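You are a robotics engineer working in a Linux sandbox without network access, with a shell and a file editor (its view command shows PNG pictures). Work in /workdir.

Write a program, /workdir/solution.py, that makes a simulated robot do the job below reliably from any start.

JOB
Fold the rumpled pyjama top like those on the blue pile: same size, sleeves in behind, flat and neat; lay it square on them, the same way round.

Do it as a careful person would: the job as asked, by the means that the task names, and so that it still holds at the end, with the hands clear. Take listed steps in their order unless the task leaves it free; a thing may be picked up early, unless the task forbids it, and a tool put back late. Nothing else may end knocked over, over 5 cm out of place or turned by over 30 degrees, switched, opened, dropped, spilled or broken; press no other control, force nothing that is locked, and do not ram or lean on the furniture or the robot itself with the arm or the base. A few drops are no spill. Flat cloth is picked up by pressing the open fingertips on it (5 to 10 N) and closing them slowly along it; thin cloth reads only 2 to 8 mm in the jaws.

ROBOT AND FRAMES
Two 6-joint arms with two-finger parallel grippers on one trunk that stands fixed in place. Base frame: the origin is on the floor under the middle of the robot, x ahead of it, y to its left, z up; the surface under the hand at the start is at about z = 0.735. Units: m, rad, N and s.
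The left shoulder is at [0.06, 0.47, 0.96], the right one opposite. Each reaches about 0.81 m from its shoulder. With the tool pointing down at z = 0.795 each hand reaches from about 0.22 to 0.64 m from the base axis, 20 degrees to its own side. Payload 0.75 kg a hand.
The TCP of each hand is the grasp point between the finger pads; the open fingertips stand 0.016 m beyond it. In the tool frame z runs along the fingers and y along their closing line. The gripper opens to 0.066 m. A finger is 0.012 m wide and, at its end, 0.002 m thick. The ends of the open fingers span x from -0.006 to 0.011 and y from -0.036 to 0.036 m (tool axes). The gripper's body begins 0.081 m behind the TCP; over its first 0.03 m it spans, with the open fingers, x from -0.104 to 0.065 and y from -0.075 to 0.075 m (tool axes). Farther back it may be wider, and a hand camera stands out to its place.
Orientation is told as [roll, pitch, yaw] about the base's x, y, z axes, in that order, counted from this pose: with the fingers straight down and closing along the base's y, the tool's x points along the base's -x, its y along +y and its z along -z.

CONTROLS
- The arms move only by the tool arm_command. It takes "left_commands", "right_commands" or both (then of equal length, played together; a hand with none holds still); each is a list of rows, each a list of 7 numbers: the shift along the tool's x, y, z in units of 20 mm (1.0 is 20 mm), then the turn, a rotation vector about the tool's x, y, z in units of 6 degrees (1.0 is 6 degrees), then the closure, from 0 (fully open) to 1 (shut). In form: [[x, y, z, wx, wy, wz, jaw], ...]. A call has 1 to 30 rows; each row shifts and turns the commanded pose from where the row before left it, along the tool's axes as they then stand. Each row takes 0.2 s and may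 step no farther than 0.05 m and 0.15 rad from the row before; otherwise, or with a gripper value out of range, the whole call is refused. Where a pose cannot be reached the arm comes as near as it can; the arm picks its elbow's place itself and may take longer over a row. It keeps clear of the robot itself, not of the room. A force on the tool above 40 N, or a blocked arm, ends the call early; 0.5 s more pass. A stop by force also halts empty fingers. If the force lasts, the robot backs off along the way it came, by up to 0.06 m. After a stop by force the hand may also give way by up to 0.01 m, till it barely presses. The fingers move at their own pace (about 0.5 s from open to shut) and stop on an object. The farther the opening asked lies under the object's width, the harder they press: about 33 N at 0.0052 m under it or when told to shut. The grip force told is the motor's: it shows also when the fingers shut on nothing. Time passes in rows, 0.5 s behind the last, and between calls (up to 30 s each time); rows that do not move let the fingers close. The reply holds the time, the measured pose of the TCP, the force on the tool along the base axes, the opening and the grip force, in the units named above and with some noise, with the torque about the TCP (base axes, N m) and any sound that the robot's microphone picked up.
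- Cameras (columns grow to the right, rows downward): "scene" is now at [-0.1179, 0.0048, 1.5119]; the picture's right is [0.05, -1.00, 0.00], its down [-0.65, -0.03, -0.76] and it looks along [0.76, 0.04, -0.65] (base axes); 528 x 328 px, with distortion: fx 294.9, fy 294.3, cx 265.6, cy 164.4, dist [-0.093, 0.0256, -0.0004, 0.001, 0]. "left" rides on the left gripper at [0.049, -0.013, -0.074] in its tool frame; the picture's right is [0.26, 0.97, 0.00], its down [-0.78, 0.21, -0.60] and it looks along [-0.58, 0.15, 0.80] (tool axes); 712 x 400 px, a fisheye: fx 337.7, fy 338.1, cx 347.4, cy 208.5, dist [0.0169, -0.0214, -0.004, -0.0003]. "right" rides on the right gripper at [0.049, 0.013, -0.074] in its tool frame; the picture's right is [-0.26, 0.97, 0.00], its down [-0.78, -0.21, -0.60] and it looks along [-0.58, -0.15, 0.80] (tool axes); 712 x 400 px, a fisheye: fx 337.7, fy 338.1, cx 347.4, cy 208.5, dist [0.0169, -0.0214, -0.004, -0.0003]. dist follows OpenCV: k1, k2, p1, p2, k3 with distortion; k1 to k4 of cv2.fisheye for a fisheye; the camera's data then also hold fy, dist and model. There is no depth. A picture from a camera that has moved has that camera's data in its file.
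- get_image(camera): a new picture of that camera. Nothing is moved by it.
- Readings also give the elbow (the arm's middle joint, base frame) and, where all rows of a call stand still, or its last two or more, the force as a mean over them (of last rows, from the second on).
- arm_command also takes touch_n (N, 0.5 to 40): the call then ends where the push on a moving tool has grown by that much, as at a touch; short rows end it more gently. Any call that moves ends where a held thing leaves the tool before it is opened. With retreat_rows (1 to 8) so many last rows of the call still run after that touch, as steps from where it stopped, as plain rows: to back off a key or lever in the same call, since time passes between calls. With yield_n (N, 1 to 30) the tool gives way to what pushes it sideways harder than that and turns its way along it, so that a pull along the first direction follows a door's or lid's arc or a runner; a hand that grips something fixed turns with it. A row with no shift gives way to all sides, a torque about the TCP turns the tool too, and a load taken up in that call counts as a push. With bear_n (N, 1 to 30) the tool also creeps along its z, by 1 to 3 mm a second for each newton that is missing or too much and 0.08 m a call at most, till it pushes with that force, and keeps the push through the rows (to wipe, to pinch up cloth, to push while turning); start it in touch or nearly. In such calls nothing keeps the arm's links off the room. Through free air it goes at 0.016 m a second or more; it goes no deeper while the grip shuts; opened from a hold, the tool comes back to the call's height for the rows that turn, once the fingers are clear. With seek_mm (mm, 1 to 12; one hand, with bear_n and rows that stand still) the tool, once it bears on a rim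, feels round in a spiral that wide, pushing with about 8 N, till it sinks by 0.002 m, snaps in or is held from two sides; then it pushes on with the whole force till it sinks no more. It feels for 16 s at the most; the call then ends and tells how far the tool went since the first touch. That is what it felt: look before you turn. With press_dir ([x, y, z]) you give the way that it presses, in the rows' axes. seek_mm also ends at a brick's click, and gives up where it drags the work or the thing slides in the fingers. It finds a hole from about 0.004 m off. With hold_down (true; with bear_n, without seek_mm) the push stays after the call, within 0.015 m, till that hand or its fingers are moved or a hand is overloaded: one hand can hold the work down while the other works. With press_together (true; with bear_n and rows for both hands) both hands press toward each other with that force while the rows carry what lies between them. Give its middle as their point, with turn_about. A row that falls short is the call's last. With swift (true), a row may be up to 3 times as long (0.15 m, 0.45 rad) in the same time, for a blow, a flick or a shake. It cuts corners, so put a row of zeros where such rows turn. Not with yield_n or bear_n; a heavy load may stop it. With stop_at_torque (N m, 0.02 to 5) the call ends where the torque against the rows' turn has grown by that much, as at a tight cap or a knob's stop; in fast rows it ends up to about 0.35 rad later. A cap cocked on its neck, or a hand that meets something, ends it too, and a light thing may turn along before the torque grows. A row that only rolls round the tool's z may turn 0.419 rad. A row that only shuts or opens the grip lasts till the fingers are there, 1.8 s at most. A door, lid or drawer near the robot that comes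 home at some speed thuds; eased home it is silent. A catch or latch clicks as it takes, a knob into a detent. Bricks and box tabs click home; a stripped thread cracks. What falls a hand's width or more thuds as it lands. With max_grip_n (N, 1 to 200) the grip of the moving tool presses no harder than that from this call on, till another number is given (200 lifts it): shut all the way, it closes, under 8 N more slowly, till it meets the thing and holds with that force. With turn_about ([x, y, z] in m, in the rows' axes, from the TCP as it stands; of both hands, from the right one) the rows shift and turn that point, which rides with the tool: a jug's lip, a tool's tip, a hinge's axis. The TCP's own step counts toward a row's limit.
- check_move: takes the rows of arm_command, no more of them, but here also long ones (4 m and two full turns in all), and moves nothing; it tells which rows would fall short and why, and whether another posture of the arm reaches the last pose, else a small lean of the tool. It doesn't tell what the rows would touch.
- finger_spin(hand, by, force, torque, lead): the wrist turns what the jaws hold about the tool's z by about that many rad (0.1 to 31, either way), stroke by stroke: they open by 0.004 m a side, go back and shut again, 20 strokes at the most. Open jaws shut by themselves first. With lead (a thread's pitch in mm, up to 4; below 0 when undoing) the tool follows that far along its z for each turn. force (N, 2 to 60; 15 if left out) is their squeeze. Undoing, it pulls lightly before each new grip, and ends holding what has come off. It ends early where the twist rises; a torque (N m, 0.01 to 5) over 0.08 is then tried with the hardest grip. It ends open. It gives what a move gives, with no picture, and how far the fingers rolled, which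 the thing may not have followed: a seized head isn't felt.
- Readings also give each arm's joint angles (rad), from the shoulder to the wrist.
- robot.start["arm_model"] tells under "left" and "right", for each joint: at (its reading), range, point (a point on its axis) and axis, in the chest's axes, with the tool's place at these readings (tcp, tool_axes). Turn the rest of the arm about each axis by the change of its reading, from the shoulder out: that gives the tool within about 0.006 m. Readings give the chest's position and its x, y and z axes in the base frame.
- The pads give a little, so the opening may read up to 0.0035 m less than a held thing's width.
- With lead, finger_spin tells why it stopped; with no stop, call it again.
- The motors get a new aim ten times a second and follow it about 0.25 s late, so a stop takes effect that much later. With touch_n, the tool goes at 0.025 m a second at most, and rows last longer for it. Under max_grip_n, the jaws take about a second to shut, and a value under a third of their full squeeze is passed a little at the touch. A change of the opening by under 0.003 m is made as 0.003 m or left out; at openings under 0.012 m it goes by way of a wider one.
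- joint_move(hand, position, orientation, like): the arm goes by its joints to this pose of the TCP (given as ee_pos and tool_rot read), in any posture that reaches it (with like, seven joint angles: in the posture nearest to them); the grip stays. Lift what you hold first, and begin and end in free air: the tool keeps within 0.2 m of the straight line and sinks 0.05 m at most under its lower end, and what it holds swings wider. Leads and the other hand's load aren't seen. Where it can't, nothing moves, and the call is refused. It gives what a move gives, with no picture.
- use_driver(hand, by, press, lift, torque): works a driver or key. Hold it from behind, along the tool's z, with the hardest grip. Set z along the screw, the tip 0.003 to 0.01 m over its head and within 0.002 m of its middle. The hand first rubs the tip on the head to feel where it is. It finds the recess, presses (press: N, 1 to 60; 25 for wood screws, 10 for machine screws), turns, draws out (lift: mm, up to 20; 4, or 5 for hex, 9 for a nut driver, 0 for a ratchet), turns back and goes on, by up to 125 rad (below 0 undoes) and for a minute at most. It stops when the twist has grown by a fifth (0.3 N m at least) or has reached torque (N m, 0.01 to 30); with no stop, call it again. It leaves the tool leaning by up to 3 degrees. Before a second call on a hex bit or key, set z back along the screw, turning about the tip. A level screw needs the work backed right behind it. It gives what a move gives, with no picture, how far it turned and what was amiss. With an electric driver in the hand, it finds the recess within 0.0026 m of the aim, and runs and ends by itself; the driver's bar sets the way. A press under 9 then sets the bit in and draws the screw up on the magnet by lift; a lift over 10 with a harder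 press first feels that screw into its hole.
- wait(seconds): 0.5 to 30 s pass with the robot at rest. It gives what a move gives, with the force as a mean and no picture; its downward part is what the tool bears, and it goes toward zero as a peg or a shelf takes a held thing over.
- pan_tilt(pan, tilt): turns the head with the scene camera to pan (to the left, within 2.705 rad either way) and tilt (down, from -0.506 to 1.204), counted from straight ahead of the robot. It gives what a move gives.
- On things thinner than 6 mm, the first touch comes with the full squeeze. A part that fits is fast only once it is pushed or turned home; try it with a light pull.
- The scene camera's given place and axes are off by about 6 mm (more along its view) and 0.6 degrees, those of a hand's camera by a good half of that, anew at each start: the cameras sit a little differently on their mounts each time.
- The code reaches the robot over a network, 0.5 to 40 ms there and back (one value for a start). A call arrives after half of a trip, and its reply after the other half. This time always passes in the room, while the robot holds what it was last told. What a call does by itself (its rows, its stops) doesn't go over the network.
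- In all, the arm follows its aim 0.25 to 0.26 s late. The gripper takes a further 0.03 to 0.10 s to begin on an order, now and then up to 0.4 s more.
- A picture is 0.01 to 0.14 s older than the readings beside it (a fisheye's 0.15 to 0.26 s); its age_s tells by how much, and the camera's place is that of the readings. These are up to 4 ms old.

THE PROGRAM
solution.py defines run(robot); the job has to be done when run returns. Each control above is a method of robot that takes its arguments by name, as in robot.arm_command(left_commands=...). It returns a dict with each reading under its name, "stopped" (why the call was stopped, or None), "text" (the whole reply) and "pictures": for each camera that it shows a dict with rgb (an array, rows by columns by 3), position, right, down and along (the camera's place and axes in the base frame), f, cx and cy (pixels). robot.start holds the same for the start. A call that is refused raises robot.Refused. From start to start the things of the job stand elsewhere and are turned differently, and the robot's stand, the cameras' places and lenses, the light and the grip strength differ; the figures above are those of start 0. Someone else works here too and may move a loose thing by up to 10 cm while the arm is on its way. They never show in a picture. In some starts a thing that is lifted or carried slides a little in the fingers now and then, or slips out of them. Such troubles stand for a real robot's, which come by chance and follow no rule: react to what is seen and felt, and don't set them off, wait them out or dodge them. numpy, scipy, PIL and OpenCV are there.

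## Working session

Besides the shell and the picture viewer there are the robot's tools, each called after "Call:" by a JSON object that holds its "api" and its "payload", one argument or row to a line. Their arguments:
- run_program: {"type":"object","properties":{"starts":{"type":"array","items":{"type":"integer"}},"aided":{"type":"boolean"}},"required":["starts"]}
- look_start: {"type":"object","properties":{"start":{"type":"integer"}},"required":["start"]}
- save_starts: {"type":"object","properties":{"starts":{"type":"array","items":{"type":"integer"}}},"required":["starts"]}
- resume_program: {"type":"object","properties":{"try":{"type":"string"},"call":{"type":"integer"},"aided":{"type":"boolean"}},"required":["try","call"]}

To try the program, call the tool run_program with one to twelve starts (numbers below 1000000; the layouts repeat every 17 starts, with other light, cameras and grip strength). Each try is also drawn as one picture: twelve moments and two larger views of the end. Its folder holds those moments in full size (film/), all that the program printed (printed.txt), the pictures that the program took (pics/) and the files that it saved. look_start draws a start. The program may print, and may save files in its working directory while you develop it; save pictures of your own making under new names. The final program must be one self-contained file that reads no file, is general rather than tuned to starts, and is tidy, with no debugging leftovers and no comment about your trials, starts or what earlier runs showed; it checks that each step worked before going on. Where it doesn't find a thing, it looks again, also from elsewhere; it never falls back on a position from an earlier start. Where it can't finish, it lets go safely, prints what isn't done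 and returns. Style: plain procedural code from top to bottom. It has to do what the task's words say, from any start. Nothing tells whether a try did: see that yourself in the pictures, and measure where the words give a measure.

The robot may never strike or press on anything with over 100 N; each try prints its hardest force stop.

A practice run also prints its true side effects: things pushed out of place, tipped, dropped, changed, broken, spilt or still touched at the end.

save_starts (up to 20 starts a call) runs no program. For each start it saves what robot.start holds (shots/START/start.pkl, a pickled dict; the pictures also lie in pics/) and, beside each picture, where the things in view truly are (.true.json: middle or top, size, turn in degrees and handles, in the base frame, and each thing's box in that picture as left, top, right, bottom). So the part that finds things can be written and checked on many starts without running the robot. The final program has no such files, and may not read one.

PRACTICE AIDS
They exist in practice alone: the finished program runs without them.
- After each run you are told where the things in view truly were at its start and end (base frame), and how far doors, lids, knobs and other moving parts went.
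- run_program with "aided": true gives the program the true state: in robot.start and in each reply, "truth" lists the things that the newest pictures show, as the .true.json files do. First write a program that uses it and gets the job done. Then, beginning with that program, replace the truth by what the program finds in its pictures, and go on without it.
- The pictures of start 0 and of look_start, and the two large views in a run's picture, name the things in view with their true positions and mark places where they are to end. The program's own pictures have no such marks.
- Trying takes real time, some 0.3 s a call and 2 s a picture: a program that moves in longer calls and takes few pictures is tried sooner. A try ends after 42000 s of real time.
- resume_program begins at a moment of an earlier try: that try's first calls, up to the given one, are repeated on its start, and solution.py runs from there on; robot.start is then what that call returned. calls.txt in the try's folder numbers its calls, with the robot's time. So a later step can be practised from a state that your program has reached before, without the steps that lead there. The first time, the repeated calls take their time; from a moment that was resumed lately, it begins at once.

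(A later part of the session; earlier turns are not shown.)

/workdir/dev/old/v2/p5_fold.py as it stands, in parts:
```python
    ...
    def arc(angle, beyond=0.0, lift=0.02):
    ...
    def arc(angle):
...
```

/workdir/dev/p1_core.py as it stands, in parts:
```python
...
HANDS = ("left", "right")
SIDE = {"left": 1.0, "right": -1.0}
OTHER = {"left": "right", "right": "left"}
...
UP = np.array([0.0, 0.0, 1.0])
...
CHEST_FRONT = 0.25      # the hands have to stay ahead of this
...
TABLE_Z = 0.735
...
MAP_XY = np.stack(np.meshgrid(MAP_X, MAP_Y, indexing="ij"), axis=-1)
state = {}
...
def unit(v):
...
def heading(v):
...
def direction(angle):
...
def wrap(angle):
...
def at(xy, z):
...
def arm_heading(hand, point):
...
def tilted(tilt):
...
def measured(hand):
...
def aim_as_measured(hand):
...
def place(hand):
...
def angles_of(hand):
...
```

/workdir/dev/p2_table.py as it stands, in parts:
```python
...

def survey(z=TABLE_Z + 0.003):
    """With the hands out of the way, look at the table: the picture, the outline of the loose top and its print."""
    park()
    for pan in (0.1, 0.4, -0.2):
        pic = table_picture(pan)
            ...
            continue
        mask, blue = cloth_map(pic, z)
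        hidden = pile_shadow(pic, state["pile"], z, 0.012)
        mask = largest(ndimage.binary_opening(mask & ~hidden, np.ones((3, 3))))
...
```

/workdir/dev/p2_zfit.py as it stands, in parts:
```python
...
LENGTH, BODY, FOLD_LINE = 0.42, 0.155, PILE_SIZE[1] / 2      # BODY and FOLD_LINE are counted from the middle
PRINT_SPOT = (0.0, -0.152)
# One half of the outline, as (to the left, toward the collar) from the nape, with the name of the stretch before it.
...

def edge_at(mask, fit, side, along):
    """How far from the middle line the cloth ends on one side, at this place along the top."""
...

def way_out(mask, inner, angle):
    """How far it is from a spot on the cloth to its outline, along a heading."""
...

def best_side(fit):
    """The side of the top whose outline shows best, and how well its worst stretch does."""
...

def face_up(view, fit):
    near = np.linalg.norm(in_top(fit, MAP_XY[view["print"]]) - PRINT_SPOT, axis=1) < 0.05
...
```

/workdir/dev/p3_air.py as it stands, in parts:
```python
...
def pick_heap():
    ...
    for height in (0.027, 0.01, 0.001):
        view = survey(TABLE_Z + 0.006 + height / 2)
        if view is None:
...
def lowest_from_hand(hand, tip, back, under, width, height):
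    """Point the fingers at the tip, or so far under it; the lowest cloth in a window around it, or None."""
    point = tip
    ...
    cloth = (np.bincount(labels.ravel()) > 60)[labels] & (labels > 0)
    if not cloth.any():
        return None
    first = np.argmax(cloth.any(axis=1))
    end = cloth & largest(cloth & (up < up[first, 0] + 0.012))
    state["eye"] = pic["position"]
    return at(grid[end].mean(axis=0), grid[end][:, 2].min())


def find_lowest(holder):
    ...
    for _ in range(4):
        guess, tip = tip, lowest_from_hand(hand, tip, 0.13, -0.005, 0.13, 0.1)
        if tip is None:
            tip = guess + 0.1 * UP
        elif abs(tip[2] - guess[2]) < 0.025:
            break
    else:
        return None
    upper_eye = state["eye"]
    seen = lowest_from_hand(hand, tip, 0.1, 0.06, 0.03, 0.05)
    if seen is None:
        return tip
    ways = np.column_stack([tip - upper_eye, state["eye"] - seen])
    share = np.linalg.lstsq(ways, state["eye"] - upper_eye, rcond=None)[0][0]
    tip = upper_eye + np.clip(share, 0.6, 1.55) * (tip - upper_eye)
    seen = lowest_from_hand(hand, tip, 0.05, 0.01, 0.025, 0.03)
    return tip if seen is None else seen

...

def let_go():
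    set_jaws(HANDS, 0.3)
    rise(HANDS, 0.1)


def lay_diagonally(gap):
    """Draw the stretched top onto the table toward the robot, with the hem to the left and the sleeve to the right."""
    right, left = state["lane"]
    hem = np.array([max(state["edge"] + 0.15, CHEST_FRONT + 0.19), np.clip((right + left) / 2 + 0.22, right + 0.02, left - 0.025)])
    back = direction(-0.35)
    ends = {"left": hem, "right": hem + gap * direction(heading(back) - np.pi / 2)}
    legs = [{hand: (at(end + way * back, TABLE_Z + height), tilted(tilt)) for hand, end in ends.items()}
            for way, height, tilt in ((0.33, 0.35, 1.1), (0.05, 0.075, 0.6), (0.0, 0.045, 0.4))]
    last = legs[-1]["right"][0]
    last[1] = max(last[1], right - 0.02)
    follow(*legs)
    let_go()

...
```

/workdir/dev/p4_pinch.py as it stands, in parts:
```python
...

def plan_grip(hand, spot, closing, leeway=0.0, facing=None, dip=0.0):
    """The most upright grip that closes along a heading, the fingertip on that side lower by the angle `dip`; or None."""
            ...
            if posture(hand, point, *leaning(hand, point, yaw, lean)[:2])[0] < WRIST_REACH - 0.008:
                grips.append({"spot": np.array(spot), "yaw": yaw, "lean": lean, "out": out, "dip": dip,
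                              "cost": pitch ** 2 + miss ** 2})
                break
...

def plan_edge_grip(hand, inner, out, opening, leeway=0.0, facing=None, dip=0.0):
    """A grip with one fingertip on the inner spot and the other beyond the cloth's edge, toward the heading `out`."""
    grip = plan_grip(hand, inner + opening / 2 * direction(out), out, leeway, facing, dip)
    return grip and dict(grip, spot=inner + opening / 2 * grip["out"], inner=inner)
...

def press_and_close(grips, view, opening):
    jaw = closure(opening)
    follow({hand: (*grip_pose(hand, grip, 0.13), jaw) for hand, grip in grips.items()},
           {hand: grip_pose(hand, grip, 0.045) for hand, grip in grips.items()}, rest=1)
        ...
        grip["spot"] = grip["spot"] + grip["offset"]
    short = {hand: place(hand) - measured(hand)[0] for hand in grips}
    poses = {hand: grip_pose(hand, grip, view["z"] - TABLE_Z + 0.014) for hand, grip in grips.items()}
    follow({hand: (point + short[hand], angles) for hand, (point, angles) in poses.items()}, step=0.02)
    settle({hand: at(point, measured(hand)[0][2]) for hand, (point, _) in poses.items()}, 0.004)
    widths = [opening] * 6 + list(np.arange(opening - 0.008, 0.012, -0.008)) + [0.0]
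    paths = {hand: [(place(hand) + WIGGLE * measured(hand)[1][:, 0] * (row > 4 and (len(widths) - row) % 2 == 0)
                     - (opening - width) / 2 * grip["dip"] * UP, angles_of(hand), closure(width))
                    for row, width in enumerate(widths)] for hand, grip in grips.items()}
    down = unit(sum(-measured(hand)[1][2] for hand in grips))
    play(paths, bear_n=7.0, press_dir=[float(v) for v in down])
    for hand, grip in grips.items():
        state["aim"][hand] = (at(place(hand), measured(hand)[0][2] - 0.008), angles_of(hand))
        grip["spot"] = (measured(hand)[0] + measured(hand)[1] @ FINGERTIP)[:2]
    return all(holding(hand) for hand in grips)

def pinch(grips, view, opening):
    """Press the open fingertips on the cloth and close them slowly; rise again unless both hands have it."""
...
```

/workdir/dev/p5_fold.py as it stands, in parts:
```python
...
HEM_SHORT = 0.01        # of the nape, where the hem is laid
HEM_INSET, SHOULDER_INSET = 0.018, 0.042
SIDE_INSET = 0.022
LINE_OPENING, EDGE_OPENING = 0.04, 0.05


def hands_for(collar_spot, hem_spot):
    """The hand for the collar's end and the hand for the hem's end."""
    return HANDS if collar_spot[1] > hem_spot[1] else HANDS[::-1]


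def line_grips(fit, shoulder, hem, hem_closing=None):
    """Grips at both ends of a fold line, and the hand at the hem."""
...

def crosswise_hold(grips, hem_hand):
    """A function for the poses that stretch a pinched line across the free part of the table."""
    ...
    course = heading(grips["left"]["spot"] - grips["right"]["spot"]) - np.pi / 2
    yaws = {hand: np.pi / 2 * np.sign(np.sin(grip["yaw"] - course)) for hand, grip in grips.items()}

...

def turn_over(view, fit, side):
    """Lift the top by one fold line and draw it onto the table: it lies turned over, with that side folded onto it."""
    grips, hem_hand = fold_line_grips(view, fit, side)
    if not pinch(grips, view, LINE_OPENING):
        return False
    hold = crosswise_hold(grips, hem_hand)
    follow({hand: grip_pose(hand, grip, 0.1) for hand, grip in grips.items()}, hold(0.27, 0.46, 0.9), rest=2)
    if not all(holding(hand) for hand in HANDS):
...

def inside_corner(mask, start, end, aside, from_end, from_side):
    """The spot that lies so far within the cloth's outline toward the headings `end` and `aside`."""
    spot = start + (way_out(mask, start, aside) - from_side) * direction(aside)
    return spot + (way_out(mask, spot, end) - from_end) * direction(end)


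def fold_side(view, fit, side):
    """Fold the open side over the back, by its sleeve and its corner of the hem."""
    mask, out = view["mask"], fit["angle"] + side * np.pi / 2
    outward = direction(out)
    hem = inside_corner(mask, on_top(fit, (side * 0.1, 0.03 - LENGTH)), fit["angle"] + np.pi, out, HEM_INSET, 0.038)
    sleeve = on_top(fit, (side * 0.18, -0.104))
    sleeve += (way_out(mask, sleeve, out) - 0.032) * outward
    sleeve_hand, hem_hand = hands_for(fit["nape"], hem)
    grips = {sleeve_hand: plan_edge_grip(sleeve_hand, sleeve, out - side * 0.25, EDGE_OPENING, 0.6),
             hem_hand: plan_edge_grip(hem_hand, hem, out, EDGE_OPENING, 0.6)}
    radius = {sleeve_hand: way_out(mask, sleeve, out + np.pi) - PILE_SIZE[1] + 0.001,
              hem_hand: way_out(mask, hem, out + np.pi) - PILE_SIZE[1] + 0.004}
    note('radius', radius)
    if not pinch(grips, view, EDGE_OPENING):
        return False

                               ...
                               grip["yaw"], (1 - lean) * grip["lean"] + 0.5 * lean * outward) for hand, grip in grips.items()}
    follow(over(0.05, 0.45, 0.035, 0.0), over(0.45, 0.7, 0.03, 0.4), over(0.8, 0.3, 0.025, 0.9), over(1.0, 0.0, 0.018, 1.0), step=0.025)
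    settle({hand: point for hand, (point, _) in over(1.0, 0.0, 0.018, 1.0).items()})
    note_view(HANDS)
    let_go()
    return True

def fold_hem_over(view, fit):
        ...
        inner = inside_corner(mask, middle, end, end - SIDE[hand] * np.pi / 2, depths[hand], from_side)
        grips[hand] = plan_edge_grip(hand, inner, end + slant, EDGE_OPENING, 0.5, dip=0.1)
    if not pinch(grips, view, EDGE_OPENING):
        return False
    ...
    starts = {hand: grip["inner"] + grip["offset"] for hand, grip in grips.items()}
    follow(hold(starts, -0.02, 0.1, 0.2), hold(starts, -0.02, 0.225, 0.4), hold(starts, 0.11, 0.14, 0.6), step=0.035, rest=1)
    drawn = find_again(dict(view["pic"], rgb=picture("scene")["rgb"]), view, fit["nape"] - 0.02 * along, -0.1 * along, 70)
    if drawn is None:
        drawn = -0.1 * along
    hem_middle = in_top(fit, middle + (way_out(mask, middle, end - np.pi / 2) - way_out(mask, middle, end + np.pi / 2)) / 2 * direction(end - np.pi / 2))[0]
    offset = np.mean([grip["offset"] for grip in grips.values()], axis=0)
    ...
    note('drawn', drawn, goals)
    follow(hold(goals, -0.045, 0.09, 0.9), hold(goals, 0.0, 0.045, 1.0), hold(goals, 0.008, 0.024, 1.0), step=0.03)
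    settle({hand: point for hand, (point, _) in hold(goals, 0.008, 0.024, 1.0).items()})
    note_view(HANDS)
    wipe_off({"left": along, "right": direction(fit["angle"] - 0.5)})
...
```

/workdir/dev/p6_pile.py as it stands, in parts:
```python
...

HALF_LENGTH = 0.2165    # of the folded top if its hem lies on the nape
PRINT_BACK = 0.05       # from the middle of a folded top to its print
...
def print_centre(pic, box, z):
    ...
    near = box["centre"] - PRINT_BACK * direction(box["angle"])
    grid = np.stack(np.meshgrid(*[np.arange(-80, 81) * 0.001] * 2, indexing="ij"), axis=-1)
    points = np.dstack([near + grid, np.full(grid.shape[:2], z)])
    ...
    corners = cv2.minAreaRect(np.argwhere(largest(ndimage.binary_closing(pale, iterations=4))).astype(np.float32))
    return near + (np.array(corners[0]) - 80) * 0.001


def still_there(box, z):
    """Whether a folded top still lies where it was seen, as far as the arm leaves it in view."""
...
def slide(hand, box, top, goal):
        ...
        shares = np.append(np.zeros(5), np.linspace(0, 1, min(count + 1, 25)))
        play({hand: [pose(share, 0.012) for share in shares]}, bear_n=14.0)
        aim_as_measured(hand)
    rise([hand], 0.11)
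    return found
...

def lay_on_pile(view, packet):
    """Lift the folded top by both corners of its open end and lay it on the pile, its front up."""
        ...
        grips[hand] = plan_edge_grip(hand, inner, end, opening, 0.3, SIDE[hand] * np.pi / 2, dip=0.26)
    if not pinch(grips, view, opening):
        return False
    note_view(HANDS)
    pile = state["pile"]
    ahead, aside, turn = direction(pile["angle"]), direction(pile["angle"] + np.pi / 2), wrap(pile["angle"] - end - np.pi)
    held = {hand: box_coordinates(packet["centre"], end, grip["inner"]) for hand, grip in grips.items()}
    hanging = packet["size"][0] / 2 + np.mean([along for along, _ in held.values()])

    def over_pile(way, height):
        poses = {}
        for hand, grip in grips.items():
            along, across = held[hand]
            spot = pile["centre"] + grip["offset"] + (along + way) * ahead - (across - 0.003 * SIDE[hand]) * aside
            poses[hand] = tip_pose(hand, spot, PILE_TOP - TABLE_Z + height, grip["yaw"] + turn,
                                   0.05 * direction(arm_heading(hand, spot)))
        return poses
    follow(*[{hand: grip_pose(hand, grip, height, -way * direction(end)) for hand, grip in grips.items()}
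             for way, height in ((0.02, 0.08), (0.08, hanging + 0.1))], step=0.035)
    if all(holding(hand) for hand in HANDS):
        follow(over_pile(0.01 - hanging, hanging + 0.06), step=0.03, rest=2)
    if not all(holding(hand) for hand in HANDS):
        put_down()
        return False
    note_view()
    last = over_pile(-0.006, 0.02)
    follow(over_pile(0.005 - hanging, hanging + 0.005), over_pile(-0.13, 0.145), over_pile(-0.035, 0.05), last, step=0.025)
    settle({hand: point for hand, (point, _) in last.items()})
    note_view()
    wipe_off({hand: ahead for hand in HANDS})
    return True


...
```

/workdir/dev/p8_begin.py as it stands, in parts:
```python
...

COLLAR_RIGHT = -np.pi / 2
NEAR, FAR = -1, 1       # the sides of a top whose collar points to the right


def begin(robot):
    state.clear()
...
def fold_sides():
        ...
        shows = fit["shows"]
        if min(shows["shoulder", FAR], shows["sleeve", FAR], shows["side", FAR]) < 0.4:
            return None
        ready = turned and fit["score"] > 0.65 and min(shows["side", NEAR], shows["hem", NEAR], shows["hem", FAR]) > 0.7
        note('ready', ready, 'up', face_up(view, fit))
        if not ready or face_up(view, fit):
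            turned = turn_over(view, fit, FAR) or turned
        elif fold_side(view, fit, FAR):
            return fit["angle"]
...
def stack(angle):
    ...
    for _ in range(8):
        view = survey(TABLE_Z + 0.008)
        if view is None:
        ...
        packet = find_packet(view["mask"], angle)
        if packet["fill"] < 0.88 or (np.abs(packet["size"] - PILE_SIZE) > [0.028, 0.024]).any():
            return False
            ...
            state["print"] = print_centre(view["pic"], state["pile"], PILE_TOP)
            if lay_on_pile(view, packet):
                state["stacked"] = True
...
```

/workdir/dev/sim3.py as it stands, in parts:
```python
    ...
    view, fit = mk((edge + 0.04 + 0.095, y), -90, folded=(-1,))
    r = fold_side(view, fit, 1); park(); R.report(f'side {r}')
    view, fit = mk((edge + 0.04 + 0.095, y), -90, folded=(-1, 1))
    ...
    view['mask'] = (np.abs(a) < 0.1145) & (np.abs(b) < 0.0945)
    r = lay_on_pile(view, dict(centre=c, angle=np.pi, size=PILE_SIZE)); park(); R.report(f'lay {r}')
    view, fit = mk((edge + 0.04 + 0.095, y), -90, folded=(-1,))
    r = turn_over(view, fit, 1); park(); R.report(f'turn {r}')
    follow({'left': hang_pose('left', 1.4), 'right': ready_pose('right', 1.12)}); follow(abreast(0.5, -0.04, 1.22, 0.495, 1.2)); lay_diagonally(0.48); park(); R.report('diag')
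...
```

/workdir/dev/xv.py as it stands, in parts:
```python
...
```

```bash
cd /workdir/dev; python3 - <<'EOF'
def sub(f, *pairs):
    s=open(f).read()
    for a,b in pairs:
        assert s.count(a)==1, (f, s.count(a), a)
        s=s.replace(a,b)
    open(f,'w').write(s)
sub('p3_air.py',
('''the lowest cloth in a window around it, or None."""''','''the camera's place, and the lowest cloth in a window there."""'''),
('''    if not cloth.any():
        return None
''','''    if not cloth.any():
        return pic["position"], None
'''),
('''    end = cloth & largest(cloth & (up < up[first, 0] + 0.012))
    state["eye"] = pic["position"]
    return at(grid[end].mean(axis=0), grid[end][:, 2].min())
''','''    low = cloth & (up < up[first, 0] + 0.012)
    labels, _ = ndimage.label(low)
    end = grid[labels == labels[first].max()]
    return pic["position"], at(end.mean(axis=0), grid[first, 0, 2])
'''),
('''        guess, tip = tip, lowest_from_hand(hand, tip, 0.13, -0.005, 0.13, 0.1)
        if tip is None:
            tip = guess + 0.1 * UP
        elif abs(tip[2] - guess[2]) < 0.025:
            break
    else:
        return None
    upper_eye = state["eye"]
    seen = lowest_from_hand(hand, tip, 0.1, 0.06, 0.03, 0.05)
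    if seen is None:
        return tip
    ways = np.column_stack([tip - upper_eye, state["eye"] - seen])
    share = np.linalg.lstsq(ways, state["eye"] - upper_eye, rcond=None)[0][0]
    tip = upper_eye + np.clip(share, 0.6, 1.55) * (tip - upper_eye)
    seen = lowest_from_hand(hand, tip, 0.05, 0.01, 0.025, 0.03)
''','''        upper, seen = lowest_from_hand(hand, tip, 0.13, -0.005, 0.13, 0.1)
        level, tip = tip[2], tip + 0.1 * UP if seen is None else seen
        if abs(tip[2] - level) < 0.025:
            break
    else:
        return None
    lower, seen = lowest_from_hand(hand, tip, 0.1, 0.06, 0.035, 0.055)
    if seen is not None:
        share = np.linalg.lstsq(np.column_stack([tip - upper, lower - seen]), lower - upper, rcond=None)[0][0]
        tip = upper + np.clip(share, 0.6, 1.55) * (tip - upper)
    seen = lowest_from_hand(hand, tip, 0.05, 0.01, 0.025, 0.03)[1]
'''),
('''def let_go():
    set_jaws(HANDS, 0.3)
    rise(HANDS, 0.1)
''','''def let_go(back=0.0):
    """Open both hands, draw the fingers back along their length and rise."""
    set_jaws(HANDS, 0.5)
    if back:
        follow({hand: (place(hand) - back * measured(hand)[1][:, 2], angles_of(hand)) for hand in HANDS}, step=0.025)
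    rise(HANDS, 0.09 - back)
'''),
('''    hem = np.array([max(state["edge"] + 0.15, CHEST_FRONT + 0.19), np.clip((right + left) / 2 + 0.22, right + 0.02, left - 0.025)])
    back = direction(-0.35)
    ends = {"left": hem, "right": hem + gap * direction(heading(back) - np.pi / 2)}
    legs = [{hand: (at(end + way * back, TABLE_Z + height), tilted(tilt)) for hand, end in ends.items()}
            for way, height, tilt in ((0.33, 0.35, 1.1), (0.05, 0.075, 0.6), (0.0, 0.045, 0.4))]
    last = legs[-1]["right"][0]
    last[1] = max(last[1], right - 0.02)
    follow(*legs)
''','''    sleeve = np.array([max(state["edge"] - 0.04, CHEST_FRONT), right + 0.01])
    slant = np.arcsin(np.clip((left - 0.02 - sleeve[1]) / gap, 0.7, 0.86))
    ends = {"left": sleeve + gap * direction(slant), "right": sleeve}
    follow(*[{hand: (at(end + way * direction(slant - np.pi / 2), TABLE_Z + height), tilted(tilt)) for hand, end in ends.items()}
             for way, height, tilt in ((0.32, 0.35, 1.1), (0.05, 0.075, 0.35), (0.0, 0.045, 0.0))])
'''))
sub('p2_table.py',
('''def survey(z=TABLE_Z + 0.003):
    """With the hands out of the way, look at the table: the picture, the outline of the loose top and its print."""
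    park()
''','''def survey(thickness=0.004):
    """With the hands out of the way, look at the table: the picture, the outline of the loose top and its print."""
    park()
    z = TABLE_Z + 0.001 + thickness / 2
'''),
('''        mask, blue = cloth_map(pic, z)
        hidden''','''        mask, blue = cloth_map(pic, TABLE_Z + thickness)
        mask &= cloth_map(pic, TABLE_Z + 0.002)[0]
        hidden'''))
sub('p3_air.py',("survey(TABLE_Z + 0.006 + height / 2)","survey(0.006 + height)"))
sub('p4_pinch.py',
('''def plan_grip(hand, spot, closing, leeway=0.0, facing=None, dip=0.0):''','''def plan_grip(hand, spot, closing, opening, leeway, facing=None, dip=0.0):'''),
('''"dip": dip,
                              "cost"''','''"dip": dip,
                              "opening": opening, "cost"'''),
('''def plan_edge_grip(hand, inner, out, opening, leeway=0.0, facing=None, dip=0.0):''','''def plan_edge_grip(hand, inner, out, opening, leeway, facing=None, dip=0.0):'''),
('''direction(out), out, leeway''','''direction(out), out, opening, leeway'''),
('''def press_and_close(grips, view, opening):
    jaw = closure(opening)
    follow({hand: (*grip_pose(hand, grip, 0.13), jaw) for hand, grip in grips.items()},''','''def press_and_close(grips, view):
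    follow({hand: (*grip_pose(hand, grip, 0.13), closure(grip["opening"])) for hand, grip in grips.items()},'''),
('''    short = {hand: place(hand) - measured(hand)[0] for hand in grips}
    poses = {hand: grip_pose(hand, grip, view["z"] - TABLE_Z + 0.014) for hand, grip in grips.items()}
    follow({hand: (point + short[hand], angles) for hand, (point, angles) in poses.items()}, step=0.02)
    settle({hand: at(point, measured(hand)[0][2]) for hand, (point, _) in poses.items()}, 0.004)
    widths = [opening] * 6 + list(np.arange(opening - 0.008, 0.012, -0.008)) + [0.0]
    paths = {hand: [(place(hand) + WIGGLE * measured(hand)[1][:, 0] * (row > 4 and (len(widths) - row) % 2 == 0)
                     - (opening - width) / 2 * grip["dip"] * UP, angles_of(hand), closure(width))
                    for row, width in enumerate(widths)] for hand, grip in grips.items()}
''','''    take_bearings(grips)
    follow({hand: grip_pose(hand, grip, view["z"] - TABLE_Z + 0.014) for hand, grip in grips.items()}, step=0.02)
    settle(grips)
    shares = [1.0] * 7 + [0.85, 0.7, 0.55, 0.4, 0.25, 0.0]
    paths = {hand: [(place(hand) + WIGGLE * measured(hand)[1][:, 0] * (row > 6 and row % 2)
                     - (1 - share) * grip["opening"] / 2 * grip["dip"] * UP, angles_of(hand), closure(share * grip["opening"]))
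                    for row, share in enumerate(shares)] for hand, grip in grips.items()}
'''),
('''        state["aim"][hand] = (at(place(hand), measured(hand)[0][2] - 0.008), angles_of(hand))
''',''),
('def pinch(grips, view, opening):','def pinch(grips, view):'),
('press_and_close(grips, view, opening):\n        return','press_and_close(grips, view):\n        return'))
sub('p5_fold.py',
("HEM_INSET, SHOULDER_INSET = 0.018, 0.042","HEM_INSET, SHOULDER_INSET = 0.026, 0.042"),
("LINE_OPENING, EDGE_OPENING = 0.04, 0.05","OPENING = 0.05"),
(open('p5_fold.py').read()[open('p5_fold.py').read().index("def line_grips"):open('p5_fold.py').read().index("def crosswise_hold")],
'''def fold_line_grips(view, fit):
    """Grips at both ends of the far fold line; where the hem is not spread, its far corner serves for that end."""
    mask, across = view["mask"], fit["angle"] + np.pi / 2
    grips = {"right": plan_grip("right", on_top(fit, (FOLD_LINE, -SHOULDER_INSET)), across, OPENING, 1.5)}
    if fit["shows"]["hem", FAR] > 0.6:
        spot = inside_corner(mask, on_top(fit, (0.08, 0.04 - LENGTH)), fit["angle"] + np.pi, across, HEM_INSET, BODY - FOLD_LINE)
        grips["left"] = plan_grip("left", spot, across, OPENING, 1.5)
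    else:
        corner = on_top(fit, (BODY, -LENGTH))
        tip, inner = tip_of(mask & (np.linalg.norm(MAP_XY - corner, axis=-1) < 0.09), unit(corner - fit["nape"]), 0.05)
        grips["left"] = plan_edge_grip("left", tip + 0.032 * unit(inner - tip), heading(tip - inner), 0.042, 1.5)
    return grips


'''),
('''def hands_for(collar_spot, hem_spot):
    """The hand for the collar's end and the hand for the hem's end."""
    return HANDS if collar_spot[1] > hem_spot[1] else HANDS[::-1]
''','''def inside_corner(mask, start, end, aside, from_end, from_side):
    """The spot that lies so far within the cloth's outline toward the headings `end` and `aside`."""
    spot = start + (way_out(mask, start, aside) - from_side) * direction(aside)
    return spot + (way_out(mask, spot, end) - from_end) * direction(end)
'''),
('''def inside_corner(mask, start, end, aside, from_end, from_side):
    """The spot that lies so far within the cloth's outline toward the headings `end` and `aside`."""
    spot = start + (way_out(mask, start, aside) - from_side) * direction(aside)
    return spot + (way_out(mask, spot, end) - from_end) * direction(end)


def fold_side(view, fit, side):''','''def fold_side(view, fit):'''),
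('def crosswise_hold(grips, hem_hand):','def crosswise_hold(grips):'),
('''    right, left = state["lane"]
    hem_y = min(left - 0.028, 0.145) if hem_hand == "left" else np.clip(left - gap - 0.075, right + 0.02, -0.21)
    ys = {hem_hand: hem_y, OTHER[hem_hand]: hem_y - SIDE[hem_hand] * gap}
''','''    hem_y = min(state["lane"][1] - 0.036, 0.14)
    ys = {"left": hem_y, "right": hem_y - gap}
'''),
('''np.pi / 2 * np.sign(np.sin(grip["yaw"] - course))''','''grip["yaw"] - course'''),
('def turn_over(view, fit, side):','def turn_over(view, fit):'),
('''    grips, hem_hand = fold_line_grips(view, fit, side)
    if not pinch(grips, view, LINE_OPENING):
        return False
    hold = crosswise_hold(grips, hem_hand)
''','''    grips = fold_line_grips(view, fit)
    if not pinch(grips, view):
        return False
    hold = crosswise_hold(grips)
'''),
('''    mask, out = view["mask"], fit["angle"] + side * np.pi / 2
    outward = direction(out)
    hem = inside_corner(mask, on_top(fit, (side * 0.1, 0.03 - LENGTH)), fit["angle"] + np.pi, out, HEM_INSET, 0.038)
    sleeve = on_top(fit, (side * 0.18, -0.104))
    sleeve += (way_out(mask, sleeve, out) - 0.032) * outward
    sleeve_hand, hem_hand = hands_for(fit["nape"], hem)
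    grips = {sleeve_hand: plan_edge_grip(sleeve_hand, sleeve, out - side * 0.25, EDGE_OPENING, 0.6),
             hem_hand: plan_edge_grip(hem_hand, hem, out, EDGE_OPENING, 0.6)}
    radius = {sleeve_hand: way_out(mask, sleeve, out + np.pi) - PILE_SIZE[1] + 0.001,
              hem_hand: way_out(mask, hem, out + np.pi) - PILE_SIZE[1] + 0.004}
    note('radius', radius)
    if not pinch(grips, view, EDGE_OPENING):
''','''    mask, out = view["mask"], fit["angle"] + np.pi / 2
    outward = direction(out)
    hem = inside_corner(mask, on_top(fit, (0.1, 0.03 - LENGTH)), fit["angle"] + np.pi, out, 0.02, 0.038)
    sleeve = on_top(fit, (0.18, -0.104))
    sleeve += (way_out(mask, sleeve, out) - 0.032) * outward
    grips = {"left": plan_edge_grip("left", hem, out, OPENING, 0.6), "right": plan_edge_grip("right", sleeve, out - 0.25, OPENING, 0.6)}
    radius = {"left": way_out(mask, hem, out + np.pi) - PILE_SIZE[1] + 0.004,
              "right": way_out(mask, sleeve, out + np.pi) - PILE_SIZE[1] - 0.005}
    note('radius', radius)
    if not pinch(grips, view):
'''),
('''over(1.0, 0.0, 0.018, 1.0), step=0.025)
    settle({hand: point for hand, (point, _) in over(1.0, 0.0, 0.018, 1.0).items()})
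    note_view(HANDS)
    let_go()
''','''over(1.0, 0.0, 0.02, 1.0), step=0.025)
    settle(HANDS)
    note_view(HANDS)
    let_go(0.05)
'''),
('''end + slant, EDGE_OPENING, 0.5, dip=0.1)
    if not pinch(grips, view, EDGE_OPENING):''','''end + slant, OPENING, 0.5, dip=0.1)
    if not pinch(grips, view):'''),
('''hold(starts, -0.02, 0.225, 0.4), hold(starts, 0.11, 0.14, 0.6), step=0.035, rest=1)
    drawn = find_again(dict(view["pic"], rgb=picture("scene")["rgb"]), view, fit["nape"] - 0.02 * along, -0.1 * along, 70)
    if drawn is None:
        drawn = -0.1 * along
''','''hold(starts, -0.06, 0.215, 0.4), hold(starts, 0.07, 0.14, 0.6), step=0.035, rest=1)
    drawn = find_again(dict(view["pic"], rgb=picture("scene")["rgb"]), view, fit["nape"] - 0.02 * along, -0.145 * along, 70)
    if drawn is None:
        drawn = -0.145 * along
'''),
('''    follow(hold(goals, -0.045, 0.09, 0.9), hold(goals, 0.0, 0.045, 1.0), hold(goals, 0.008, 0.024, 1.0), step=0.03)
    settle({hand: point for hand, (point, _) in hold(goals, 0.008, 0.024, 1.0).items()})
''','''    take_bearings(HANDS)
    follow(hold(goals, -0.03, 0.09, 0.9), hold(goals, 0.003, 0.05, 1.0), hold(goals, 0.003, 0.027, 1.0), step=0.03)
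    settle(HANDS)
'''))
sub('p6_pile.py',
("HALF_LENGTH = 0.2165 ","HALF_LENGTH = 0.209  "),
('''bear_n=14.0)
        aim_as_measured(hand)
''','''bear_n=14.0)
'''),
('''    if not pinch(grips, view, opening):
        return False
    note_view(HANDS)
    pile = state["pile"]
    ahead, aside, turn = direction(pile["angle"]), direction(pile["angle"] + np.pi / 2), wrap(pile["angle"] - end - np.pi)
''','''    if not pinch(grips, view):
        return False
    pile = state["pile"]
    if not still_there(pile, PILE_TOP):
        let_go()
        return False
    note_view(HANDS)
'''),
('''    def over_pile(way, height):
        poses = {}
        for hand, grip in grips.items():
            along, across = held[hand]
            spot = pile["centre"] + grip["offset"] + (along + way) * ahead - (across - 0.003 * SIDE[hand]) * aside
            poses[hand] = tip_pose(hand, spot, PILE_TOP - TABLE_Z + height, grip["yaw"] + turn,
                                   0.05 * direction(arm_heading(hand, spot)))
        return poses
''','''    pivot = pile["centre"] + (hanging - packet["size"][0] / 2) * direction(pile["angle"])

    def over_pile(angle, way, height, upright):
        poses = {}
        for hand, grip in grips.items():
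            along, across = held[hand]
            along += packet["size"][0] / 2 - hanging
            spot = (pivot + grip["offset"] + (way + (1 - upright) * along) * direction(angle)
                    - (across - 0.003 * SIDE[hand]) * direction(angle + np.pi / 2))
            poses[hand] = tip_pose(hand, spot, PILE_TOP - TABLE_Z + height + upright * along, grip["yaw"] + wrap(angle - end - np.pi),
                                   0.05 * direction(arm_heading(hand, spot)))
        return poses
'''),
('''    if all(holding(hand) for hand in HANDS):
        follow(over_pile(0.01 - hanging, hanging + 0.06), step=0.03, rest=2)
    if not all(holding(hand) for hand in HANDS):
        put_down()
        return False
    note_view()
    last = over_pile(-0.006, 0.02)
    follow(over_pile(0.005 - hanging, hanging + 0.005), over_pile(-0.13, 0.145), over_pile(-0.035, 0.05), last, step=0.025)
    settle({hand: point for hand, (point, _) in last.items()})
    note_view()
    wipe_off({hand: ahead for hand in HANDS})
    return True
''','''    angle, arc = pile["angle"], [(0.005 - hanging, hanging + 0.005, 1.0), (-0.13, 0.145, 0.8), (-0.035, 0.05, 0.2)]
    for attempt in range(3):
        if all(holding(hand) for hand in HANDS):
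            follow(*[over_pile(angle, *step) for step in arc[::-1] if attempt],
                   over_pile(angle, 0.01 - hanging, hanging + 0.05, 1.0), step=0.03, rest=2)
        if not all(holding(hand) for hand in HANDS):
            put_down()
            return False
        settle(HANDS)
        note_view()
        follow(*[over_pile(angle, *step) for step in arc], over_pile(angle, -0.006, 0.022, 0.0), step=0.025)
        settle(HANDS)
        spot = print_centre(picture("scene"), pile, PILE_TOP + THICKNESS)
        note('print', spot, pile_print)
        astray = 0.0 if spot is None else box_coordinates(pile_print, pile["angle"], spot)[1]
        if abs(astray) < 0.011:
            break
        angle += np.clip(astray / 0.14, -0.2, 0.2)
    wipe_off({hand: direction(angle) for hand in HANDS})
    return True
'''),
('def lay_on_pile(view, packet):','def lay_on_pile(view, packet, pile_print):'),
('''grid = np.stack(np.meshgrid(*[np.arange(-80, 81) * 0.001] * 2, indexing="ij"), axis=-1)''','''grid = np.stack(np.meshgrid(*[np.arange(-100, 101) * 0.001] * 2, indexing="ij"), axis=-1)'''),
('''(np.array(corners[0]) - 80)''','''(np.array(corners[0]) - 100)'''))
sub('p8_begin.py',
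("turn_over(view, fit, FAR)","turn_over(view, fit)"),("fold_side(view, fit, FAR)","fold_side(view, fit)"),
("survey(TABLE_Z + 0.008)","survey(0.014)"),
('''            if lay_on_pile(view, packet):''','''            if state["print"] is not None and lay_on_pile(view, packet, state["print"]):'''),
('''COLLAR_RIGHT = -np.pi / 2
NEAR, FAR = -1, 1       # the sides of a top whose collar points to the right


''',''))
sub('p2_zfit.py',("PRINT_SPOT =","COLLAR_RIGHT = -np.pi / 2\nNEAR, FAR = -1, 1       # the sides of a top whose collar points to the right\nPRINT_SPOT ="))
sub('sim3.py',("fold_side(view, fit, 1)","fold_side(view, fit)"),("turn_over(view, fit, 1)","turn_over(view, fit)"),("size=PILE_SIZE))","size=PILE_SIZE), c)"),("def still_there","def print_centre(*a): return None\ndef still_there"))
EOF
python3 sim3.py
```

```text
== 0.25 -0.25
side True                  t 21.7 elbow=0.529r@18.2 q5=0.473r@11.1 q4=0.993r@11.1 q6=0.974l@8.0 low=0.031r@11.1 wall=0.587l@18.2 q2=2.196r@18.2
hem True                   t 43.7 elbow=0.546r@21.7 q5=0.328r@34.2 q4=0.448r@30.9 q6=1.951r@38.7 low=0.051r@34.2 wall=0.587l@40.0 q2=2.204r@21.7
slide                      t 57.3 elbow=0.508r@43.7 q5=0.921r@47.8 q4=0.032r@47.8 q6=0.734r@43.7 low=0.100r@47.8 wall=0.588l@54.6 q2=2.203l@54.6
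fetch                      t 69.3 elbow=0.509l@66.2 q5=1.034l@60.4 q4=0.012l@60.4 q6=0.051l@60.4 low=0.144l@60.4 wall=0.588l@66.2 q2=2.203r@66.2
return                     t 81.1 elbow=0.503l@69.3 q5=1.052l@69.3 q4=0.029l@69.3 q6=0.058l@69.3 low=0.143l@72.6 wall=0.588l@78.4 q2=2.204r@78.4
lay True                   t 105.9 elbow=0.532l@81.1 q5=0.434r@86.8 q4=0.431r@86.8 q6=2.858r@86.8 low=0.091r@86.8 wall=0.591l@102.2 q2=2.218l@102.2
turn True                  t 127.2 elbow=0.534l@123.7 q5=0.370r@117.6 q4=1.025l@117.6 q6=1.022r@105.9 low=0.064l@117.6 wall=0.591l@123.7 q2=2.218l@123.7
diag                       t 142.0 elbow=0.536l@127.2 q5=0.228r@132.4 q4=0.081r@132.4 q6=0.064r@132.4 low=0.115r@132.4 wall=0.588l@139.1 q2=2.237l@127.2
put                        t 155.5 elbow=0.531l@142.0 q5=0.247l@146.1 q4=0.051l@146.1 q6=0.038l@146.1 low=0.141l@146.1 wall=0.588l@152.0 q2=2.216l@142.0
off                        t 173.7 elbow=0.523r@155.5 q5=0.496r@164.7 q4=0.046r@164.7 q6=0.023r@164.7 low=0.097r@155.5 wall=0.588l@164.7 q2=2.204l@164.7
== 0.3 -0.24
side True                  t 21.5 elbow=0.518r@18.2 q5=0.443r@11.3 q4=0.885r@11.3 q6=1.057r@8.2 low=0.028r@11.3 wall=0.587l@18.2 q2=2.195r@18.2
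hem True                   t 43.9 elbow=0.538r@21.5 q5=0.285r@30.9 q4=0.523r@30.9 q6=1.985r@38.9 low=0.046l@37.4 wall=0.589l@40.2 q2=2.201r@21.5
slide                      t 57.5 elbow=0.502r@43.9 q5=1.021r@43.9 q4=0.029r@43.9 q6=0.734r@43.9 low=0.099r@48.0 wall=0.588l@54.8 q2=2.203l@54.8
fetch                      t 69.3 elbow=0.503l@66.2 q5=1.077l@57.5 q4=0.011l@60.6 q6=0.086l@60.6 low=0.144l@60.6 wall=0.588l@66.2 q2=2.203r@66.2
return                     t 80.9 elbow=0.497l@69.3 q5=1.093l@69.3 q4=0.012l@69.3 q6=0.088l@69.3 low=0.156l@72.6 wall=0.588l@78.2 q2=2.203r@78.2
lay True                   t 105.7 elbow=0.523l@80.9 q5=0.466r@86.6 q4=0.509l@89.7 q6=2.779l@89.7 low=0.074r@99.2 wall=0.591l@102.0 q2=2.217l@102.0
turn True                  t 127.2 elbow=0.521l@123.7 q5=0.381r@117.4 q4=1.675l@117.4 q6=1.051r@105.7 low=0.061l@117.4 wall=0.590l@123.7 q2=2.217l@123.7
diag                       t 142.0 elbow=0.537l@127.2 q5=0.227r@132.4 q4=0.080r@132.4 q6=0.063r@132.4 low=0.114r@132.4 wall=0.588l@139.1 q2=2.237l@127.2
put                        t 155.5 elbow=0.531l@142.0 q5=0.258l@146.1 q4=0.044l@146.1 q6=0.032l@146.1 low=0.142l@146.1 wall=0.588l@152.0 q2=2.216l@142.0
off                        t 173.3 elbow=0.518r@155.5 q5=0.363r@162.6 q4=0.040r@155.5 q6=0.021r@155.5 low=0.081r@155.5 wall=0.588l@164.5 q2=2.203l@164.5
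```

```bash
cd /workdir/dev; python3 - <<'EOF'
def sub(f, *pairs):
    s=open(f).read()
    for a,b in pairs:
        assert s.count(a)==1, (f, s.count(a), a)
        s=s.replace(a,b)
    open(f,'w').write(s)
sub('p4_pinch.py',("[0.85, 0.7, 0.55, 0.4, 0.25, 0.0]","[0.86, 0.72, 0.58, 0.44, 0.3, 0.0]"))
sub('p8_begin.py',
('''        if min(shows["shoulder", FAR], shows["sleeve", FAR], shows["side", FAR]) < 0.4:
            return None
        ready = turned and fit["score"] > 0.65 and min(shows["side", NEAR], shows["hem", NEAR], shows["hem", FAR]) > 0.7
''','''        if shows["shoulder", FAR] < 0.6 or shows["sleeve", FAR] + shows["side", FAR] < 0.9:
            return None
        ready = turned and fit["score"] > 0.72 and fit["scale"][1] > 0.975 and min(shows.values()) > 0.65
'''),
('''(np.abs(packet["size"] - PILE_SIZE) > [0.028, 0.024]).any()''','''(np.abs(packet["size"] - PILE_SIZE) > [0.024, 0.022]).any()'''))
s=open('p2_zfit.py').read()
a=s.index("def edge_at"); b=s.index("def way_out"); s=s[:a]+s[b:]
a=s.index("def best_side"); b=s.index("def face_up"); s=s[:a]+s[b:]
open('p2_zfit.py','w').write(s)
EOF
cat > sub.py <<'EOF'
def sub(f, *pairs):
    f = '/workdir/dev/' + f; s = open(f).read()
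    for a, b in pairs:
        assert s.count(a) == 1, (f, s.count(a), a)
        s = s.replace(a, b)
    open(f, 'w').write(s)
def cut(f, a, b, new=''):
    f = '/workdir/dev/' + f; s = open(f).read(); i = s.index(a); j = s.index(b, i) if b else len(s)
    open(f, 'w').write(s[:i] + new + s[j:])
EOF
./build.sh xt.py xv.py; python3 -m pyflakes ../solution.py 2>/dev/null | head; grep -n "edge_at\|best_side\|hands_for\|LINE_OPENING\|EDGE_OPENING" ../solution.py
cat > /tmp/t1.py <<'EOF'
exec(open('/workdir/dev/tst.py').read()); exec(open('/workdir/dev/fake.py').read())
def note(*a): pass
# new lowest_from_hand on recorded pictures
for s,n,h in ((8,32,'left'),(8,78,'right'),(8,80,'right'),(3,34,'left'),(1,16,'right')):
    run=f'/workdir/runs/030_start{s}'; state.update(pickle.load(open(run+'/state.pkl','rb'))); P=dict(pics_of(run)); name=f'{n:03d}_{h}'
    pic=load(f'{run}/pics/{name}.png'); T=P[name]; low=T[T[:,2].argmin()]
    picture=lambda c: pic; follow=lambda *a,**k: None
    print(s,n,lowest_from_hand(h,low+[0.0,0.01,0.01],0.13,0,0.13,0.1)[1]-low)
EOF
python3 /tmp/t1.py
```

```text
8 32 [-0.022  0.001 -0.007]
8 78 [-0.001  0.01   0.001]
8 80 [-0.002  0.011  0.002]
3 34 [-0.02  -0.003  0.003]
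1 16 [ 0.003  0.007 -0.004]
```

```bash
cd /workdir/dev && ls -la && wc -l /workdir/solution.py && cat xv.py xt.py && python3 -c "import ast;ast.parse(open('/workdir/solution.py').read())"
```

```text
total 276
drwxr-xr-x 3 agent agent  4096 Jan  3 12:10 .
drwxr-xr-x 8 agent agent  4096 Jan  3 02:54 ..
-rw-r--r-- 1 agent agent  1343 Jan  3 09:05 air.py
-rw-r--r-- 1 agent agent  1400 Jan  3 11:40 air2.py
-rw-r--r-- 1 agent agent  1097 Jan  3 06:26 all.py
-rw-r--r-- 1 agent agent   890 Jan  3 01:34 base0.py
-rw-r--r-- 1 agent agent  5291 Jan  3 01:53 base1.py
-rwxr-xr-x 1 agent agent   114 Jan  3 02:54 build.sh
-rwxr-xr-x 1 agent agent   784 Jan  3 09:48 ev.sh
-rw-r--r-- 1 agent agent  2982 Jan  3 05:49 fake.py
-rw-r--r-- 1 agent agent  1960 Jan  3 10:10 fits.py
-rw-r--r-- 1 agent agent  1554 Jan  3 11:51 fr.py
-rw-r--r-- 1 agent agent  2225 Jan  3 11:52 fr2.py
-rw-r--r-- 1 agent agent  2237 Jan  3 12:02 fr3.py
-rw-r--r-- 1 agent agent  1233 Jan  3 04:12 grid.py
-rw-r--r-- 1 agent agent  2881 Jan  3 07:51 hooks.py
-rw-r--r-- 1 agent agent  1048 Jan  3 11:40 hv.py
-rwxr-xr-x 1 agent agent   206 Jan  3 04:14 lg.sh
-rw-r--r-- 1 agent agent  1306 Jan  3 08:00 look.py
-rw-r--r-- 1 agent agent  1387 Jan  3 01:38 mont.py
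drwxr-xr-x 9 agent agent  4096 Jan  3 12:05 old
-rw-r--r-- 1 agent agent 15756 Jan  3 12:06 p1_core.py
-rw-r--r-- 1 agent agent  5580 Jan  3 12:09 p2_table.py
-rw-r--r-- 1 agent agent  5804 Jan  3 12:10 p2_zfit.py
-rw-r--r-- 1 agent agent  9582 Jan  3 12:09 p3_air.py
-rw-r--r-- 1 agent agent  5664 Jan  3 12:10 p4_pinch.py
-rw-r--r-- 1 agent agent  6178 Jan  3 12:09 p5_fold.py
-rw-r--r-- 1 agent agent  7929 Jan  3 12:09 p6_pile.py
-rw-r--r-- 1 agent agent  4034 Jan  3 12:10 p8_begin.py
-rw-r--r-- 1 agent agent  1502 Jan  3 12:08 pk.py
-rw-r--r-- 1 agent agent   889 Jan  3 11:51 plot.py
-rw-r--r-- 1 agent agent  1906 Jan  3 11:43 pw.py
-rwxr-xr-x 1 agent agent   389 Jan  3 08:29 rl.sh
-rw-r--r-- 1 agent agent   446 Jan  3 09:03 seq.py
-rw-r--r-- 1 agent agent  2208 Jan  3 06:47 sim1.py
-rw-r--r-- 1 agent agent  1556 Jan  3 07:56 sim2.py
-rw-r--r-- 1 agent agent  2657 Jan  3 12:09 sim3.py
-rwxr-xr-x 1 agent agent   307 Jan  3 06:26 sm.sh
-rw-r--r-- 1 agent agent   366 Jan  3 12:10 sub.py
-rw-r--r-- 1 agent agent  1176 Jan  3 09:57 sv.py
-rw-r--r-- 1 agent agent  4075 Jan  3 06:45 tst.py
-rw-r--r-- 1 agent agent  1296 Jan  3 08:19 two.py
-rw-r--r-- 1 agent agent   357 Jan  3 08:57 x10.py
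-rw-r--r-- 1 agent agent  2372 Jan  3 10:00 x11.py
-rw-r--r-- 1 agent agent  1304 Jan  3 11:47 x12.py
-rw-r--r-- 1 agent agent  1429 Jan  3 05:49 x4.py
-rw-r--r-- 1 agent agent   235 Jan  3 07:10 x5.py
-rw-r--r-- 1 agent agent  1774 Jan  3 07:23 x6.py
-rw-r--r-- 1 agent agent  2506 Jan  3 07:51 x7.py
-rw-r--r-- 1 agent agent   892 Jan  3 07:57 x8.py
-rw-r--r-- 1 agent agent  1035 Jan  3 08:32 x9.py
-rw-r--r-- 1 agent agent   461 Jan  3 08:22 xc.py
-rw-r--r-- 1 agent agent  1269 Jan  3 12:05 xr.py
-rw-r--r-- 1 agent agent   885 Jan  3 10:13 xt.py
-rw-r--r-- 1 agent agent    31 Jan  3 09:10 xv.py
-rw-r--r-- 1 agent agent  1149 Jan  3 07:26 zoom.py
1380 /workdir/solution.py
V = dict(attempts=3, time=130)


TRACE = ['pick_heap', 'lowest_from_hand', 'find_lowest', 'take_lowest', 'sleeve_hand', 'spread_heap', 'find_again', 'pinch', 'find_packet', 'turn_over', 'fold_side', 'fold_hem_over', 'lay_on_pile', 'slide', 'return_pile']
def note_view(hands=()):
    picture('scene')
    for h in hands: picture(h)
def tell(fit):
    note('fit', f"{fit['score']:.2f}", fit['nape'], round(np.degrees(fit['angle'])), fit['scale'], ' '.join(f'{k[0][:3]}{k[1]}:{v:.1f}' for k, v in sorted(fit['shows'].items())), 'lane', np.array(state['lane']), 'mount', state['mount'])
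import os as _os
def ticket(variants):
    for k in range(100):
        try:
            _os.mkdir(f'/tmp/tickets/{k}'); break
        except FileExistsError: pass
        except Exception as e:
            print('ticket', e); k = 0; break
    print('variant', k, variants[k % len(variants)])
    return variants[k % len(variants)]
```

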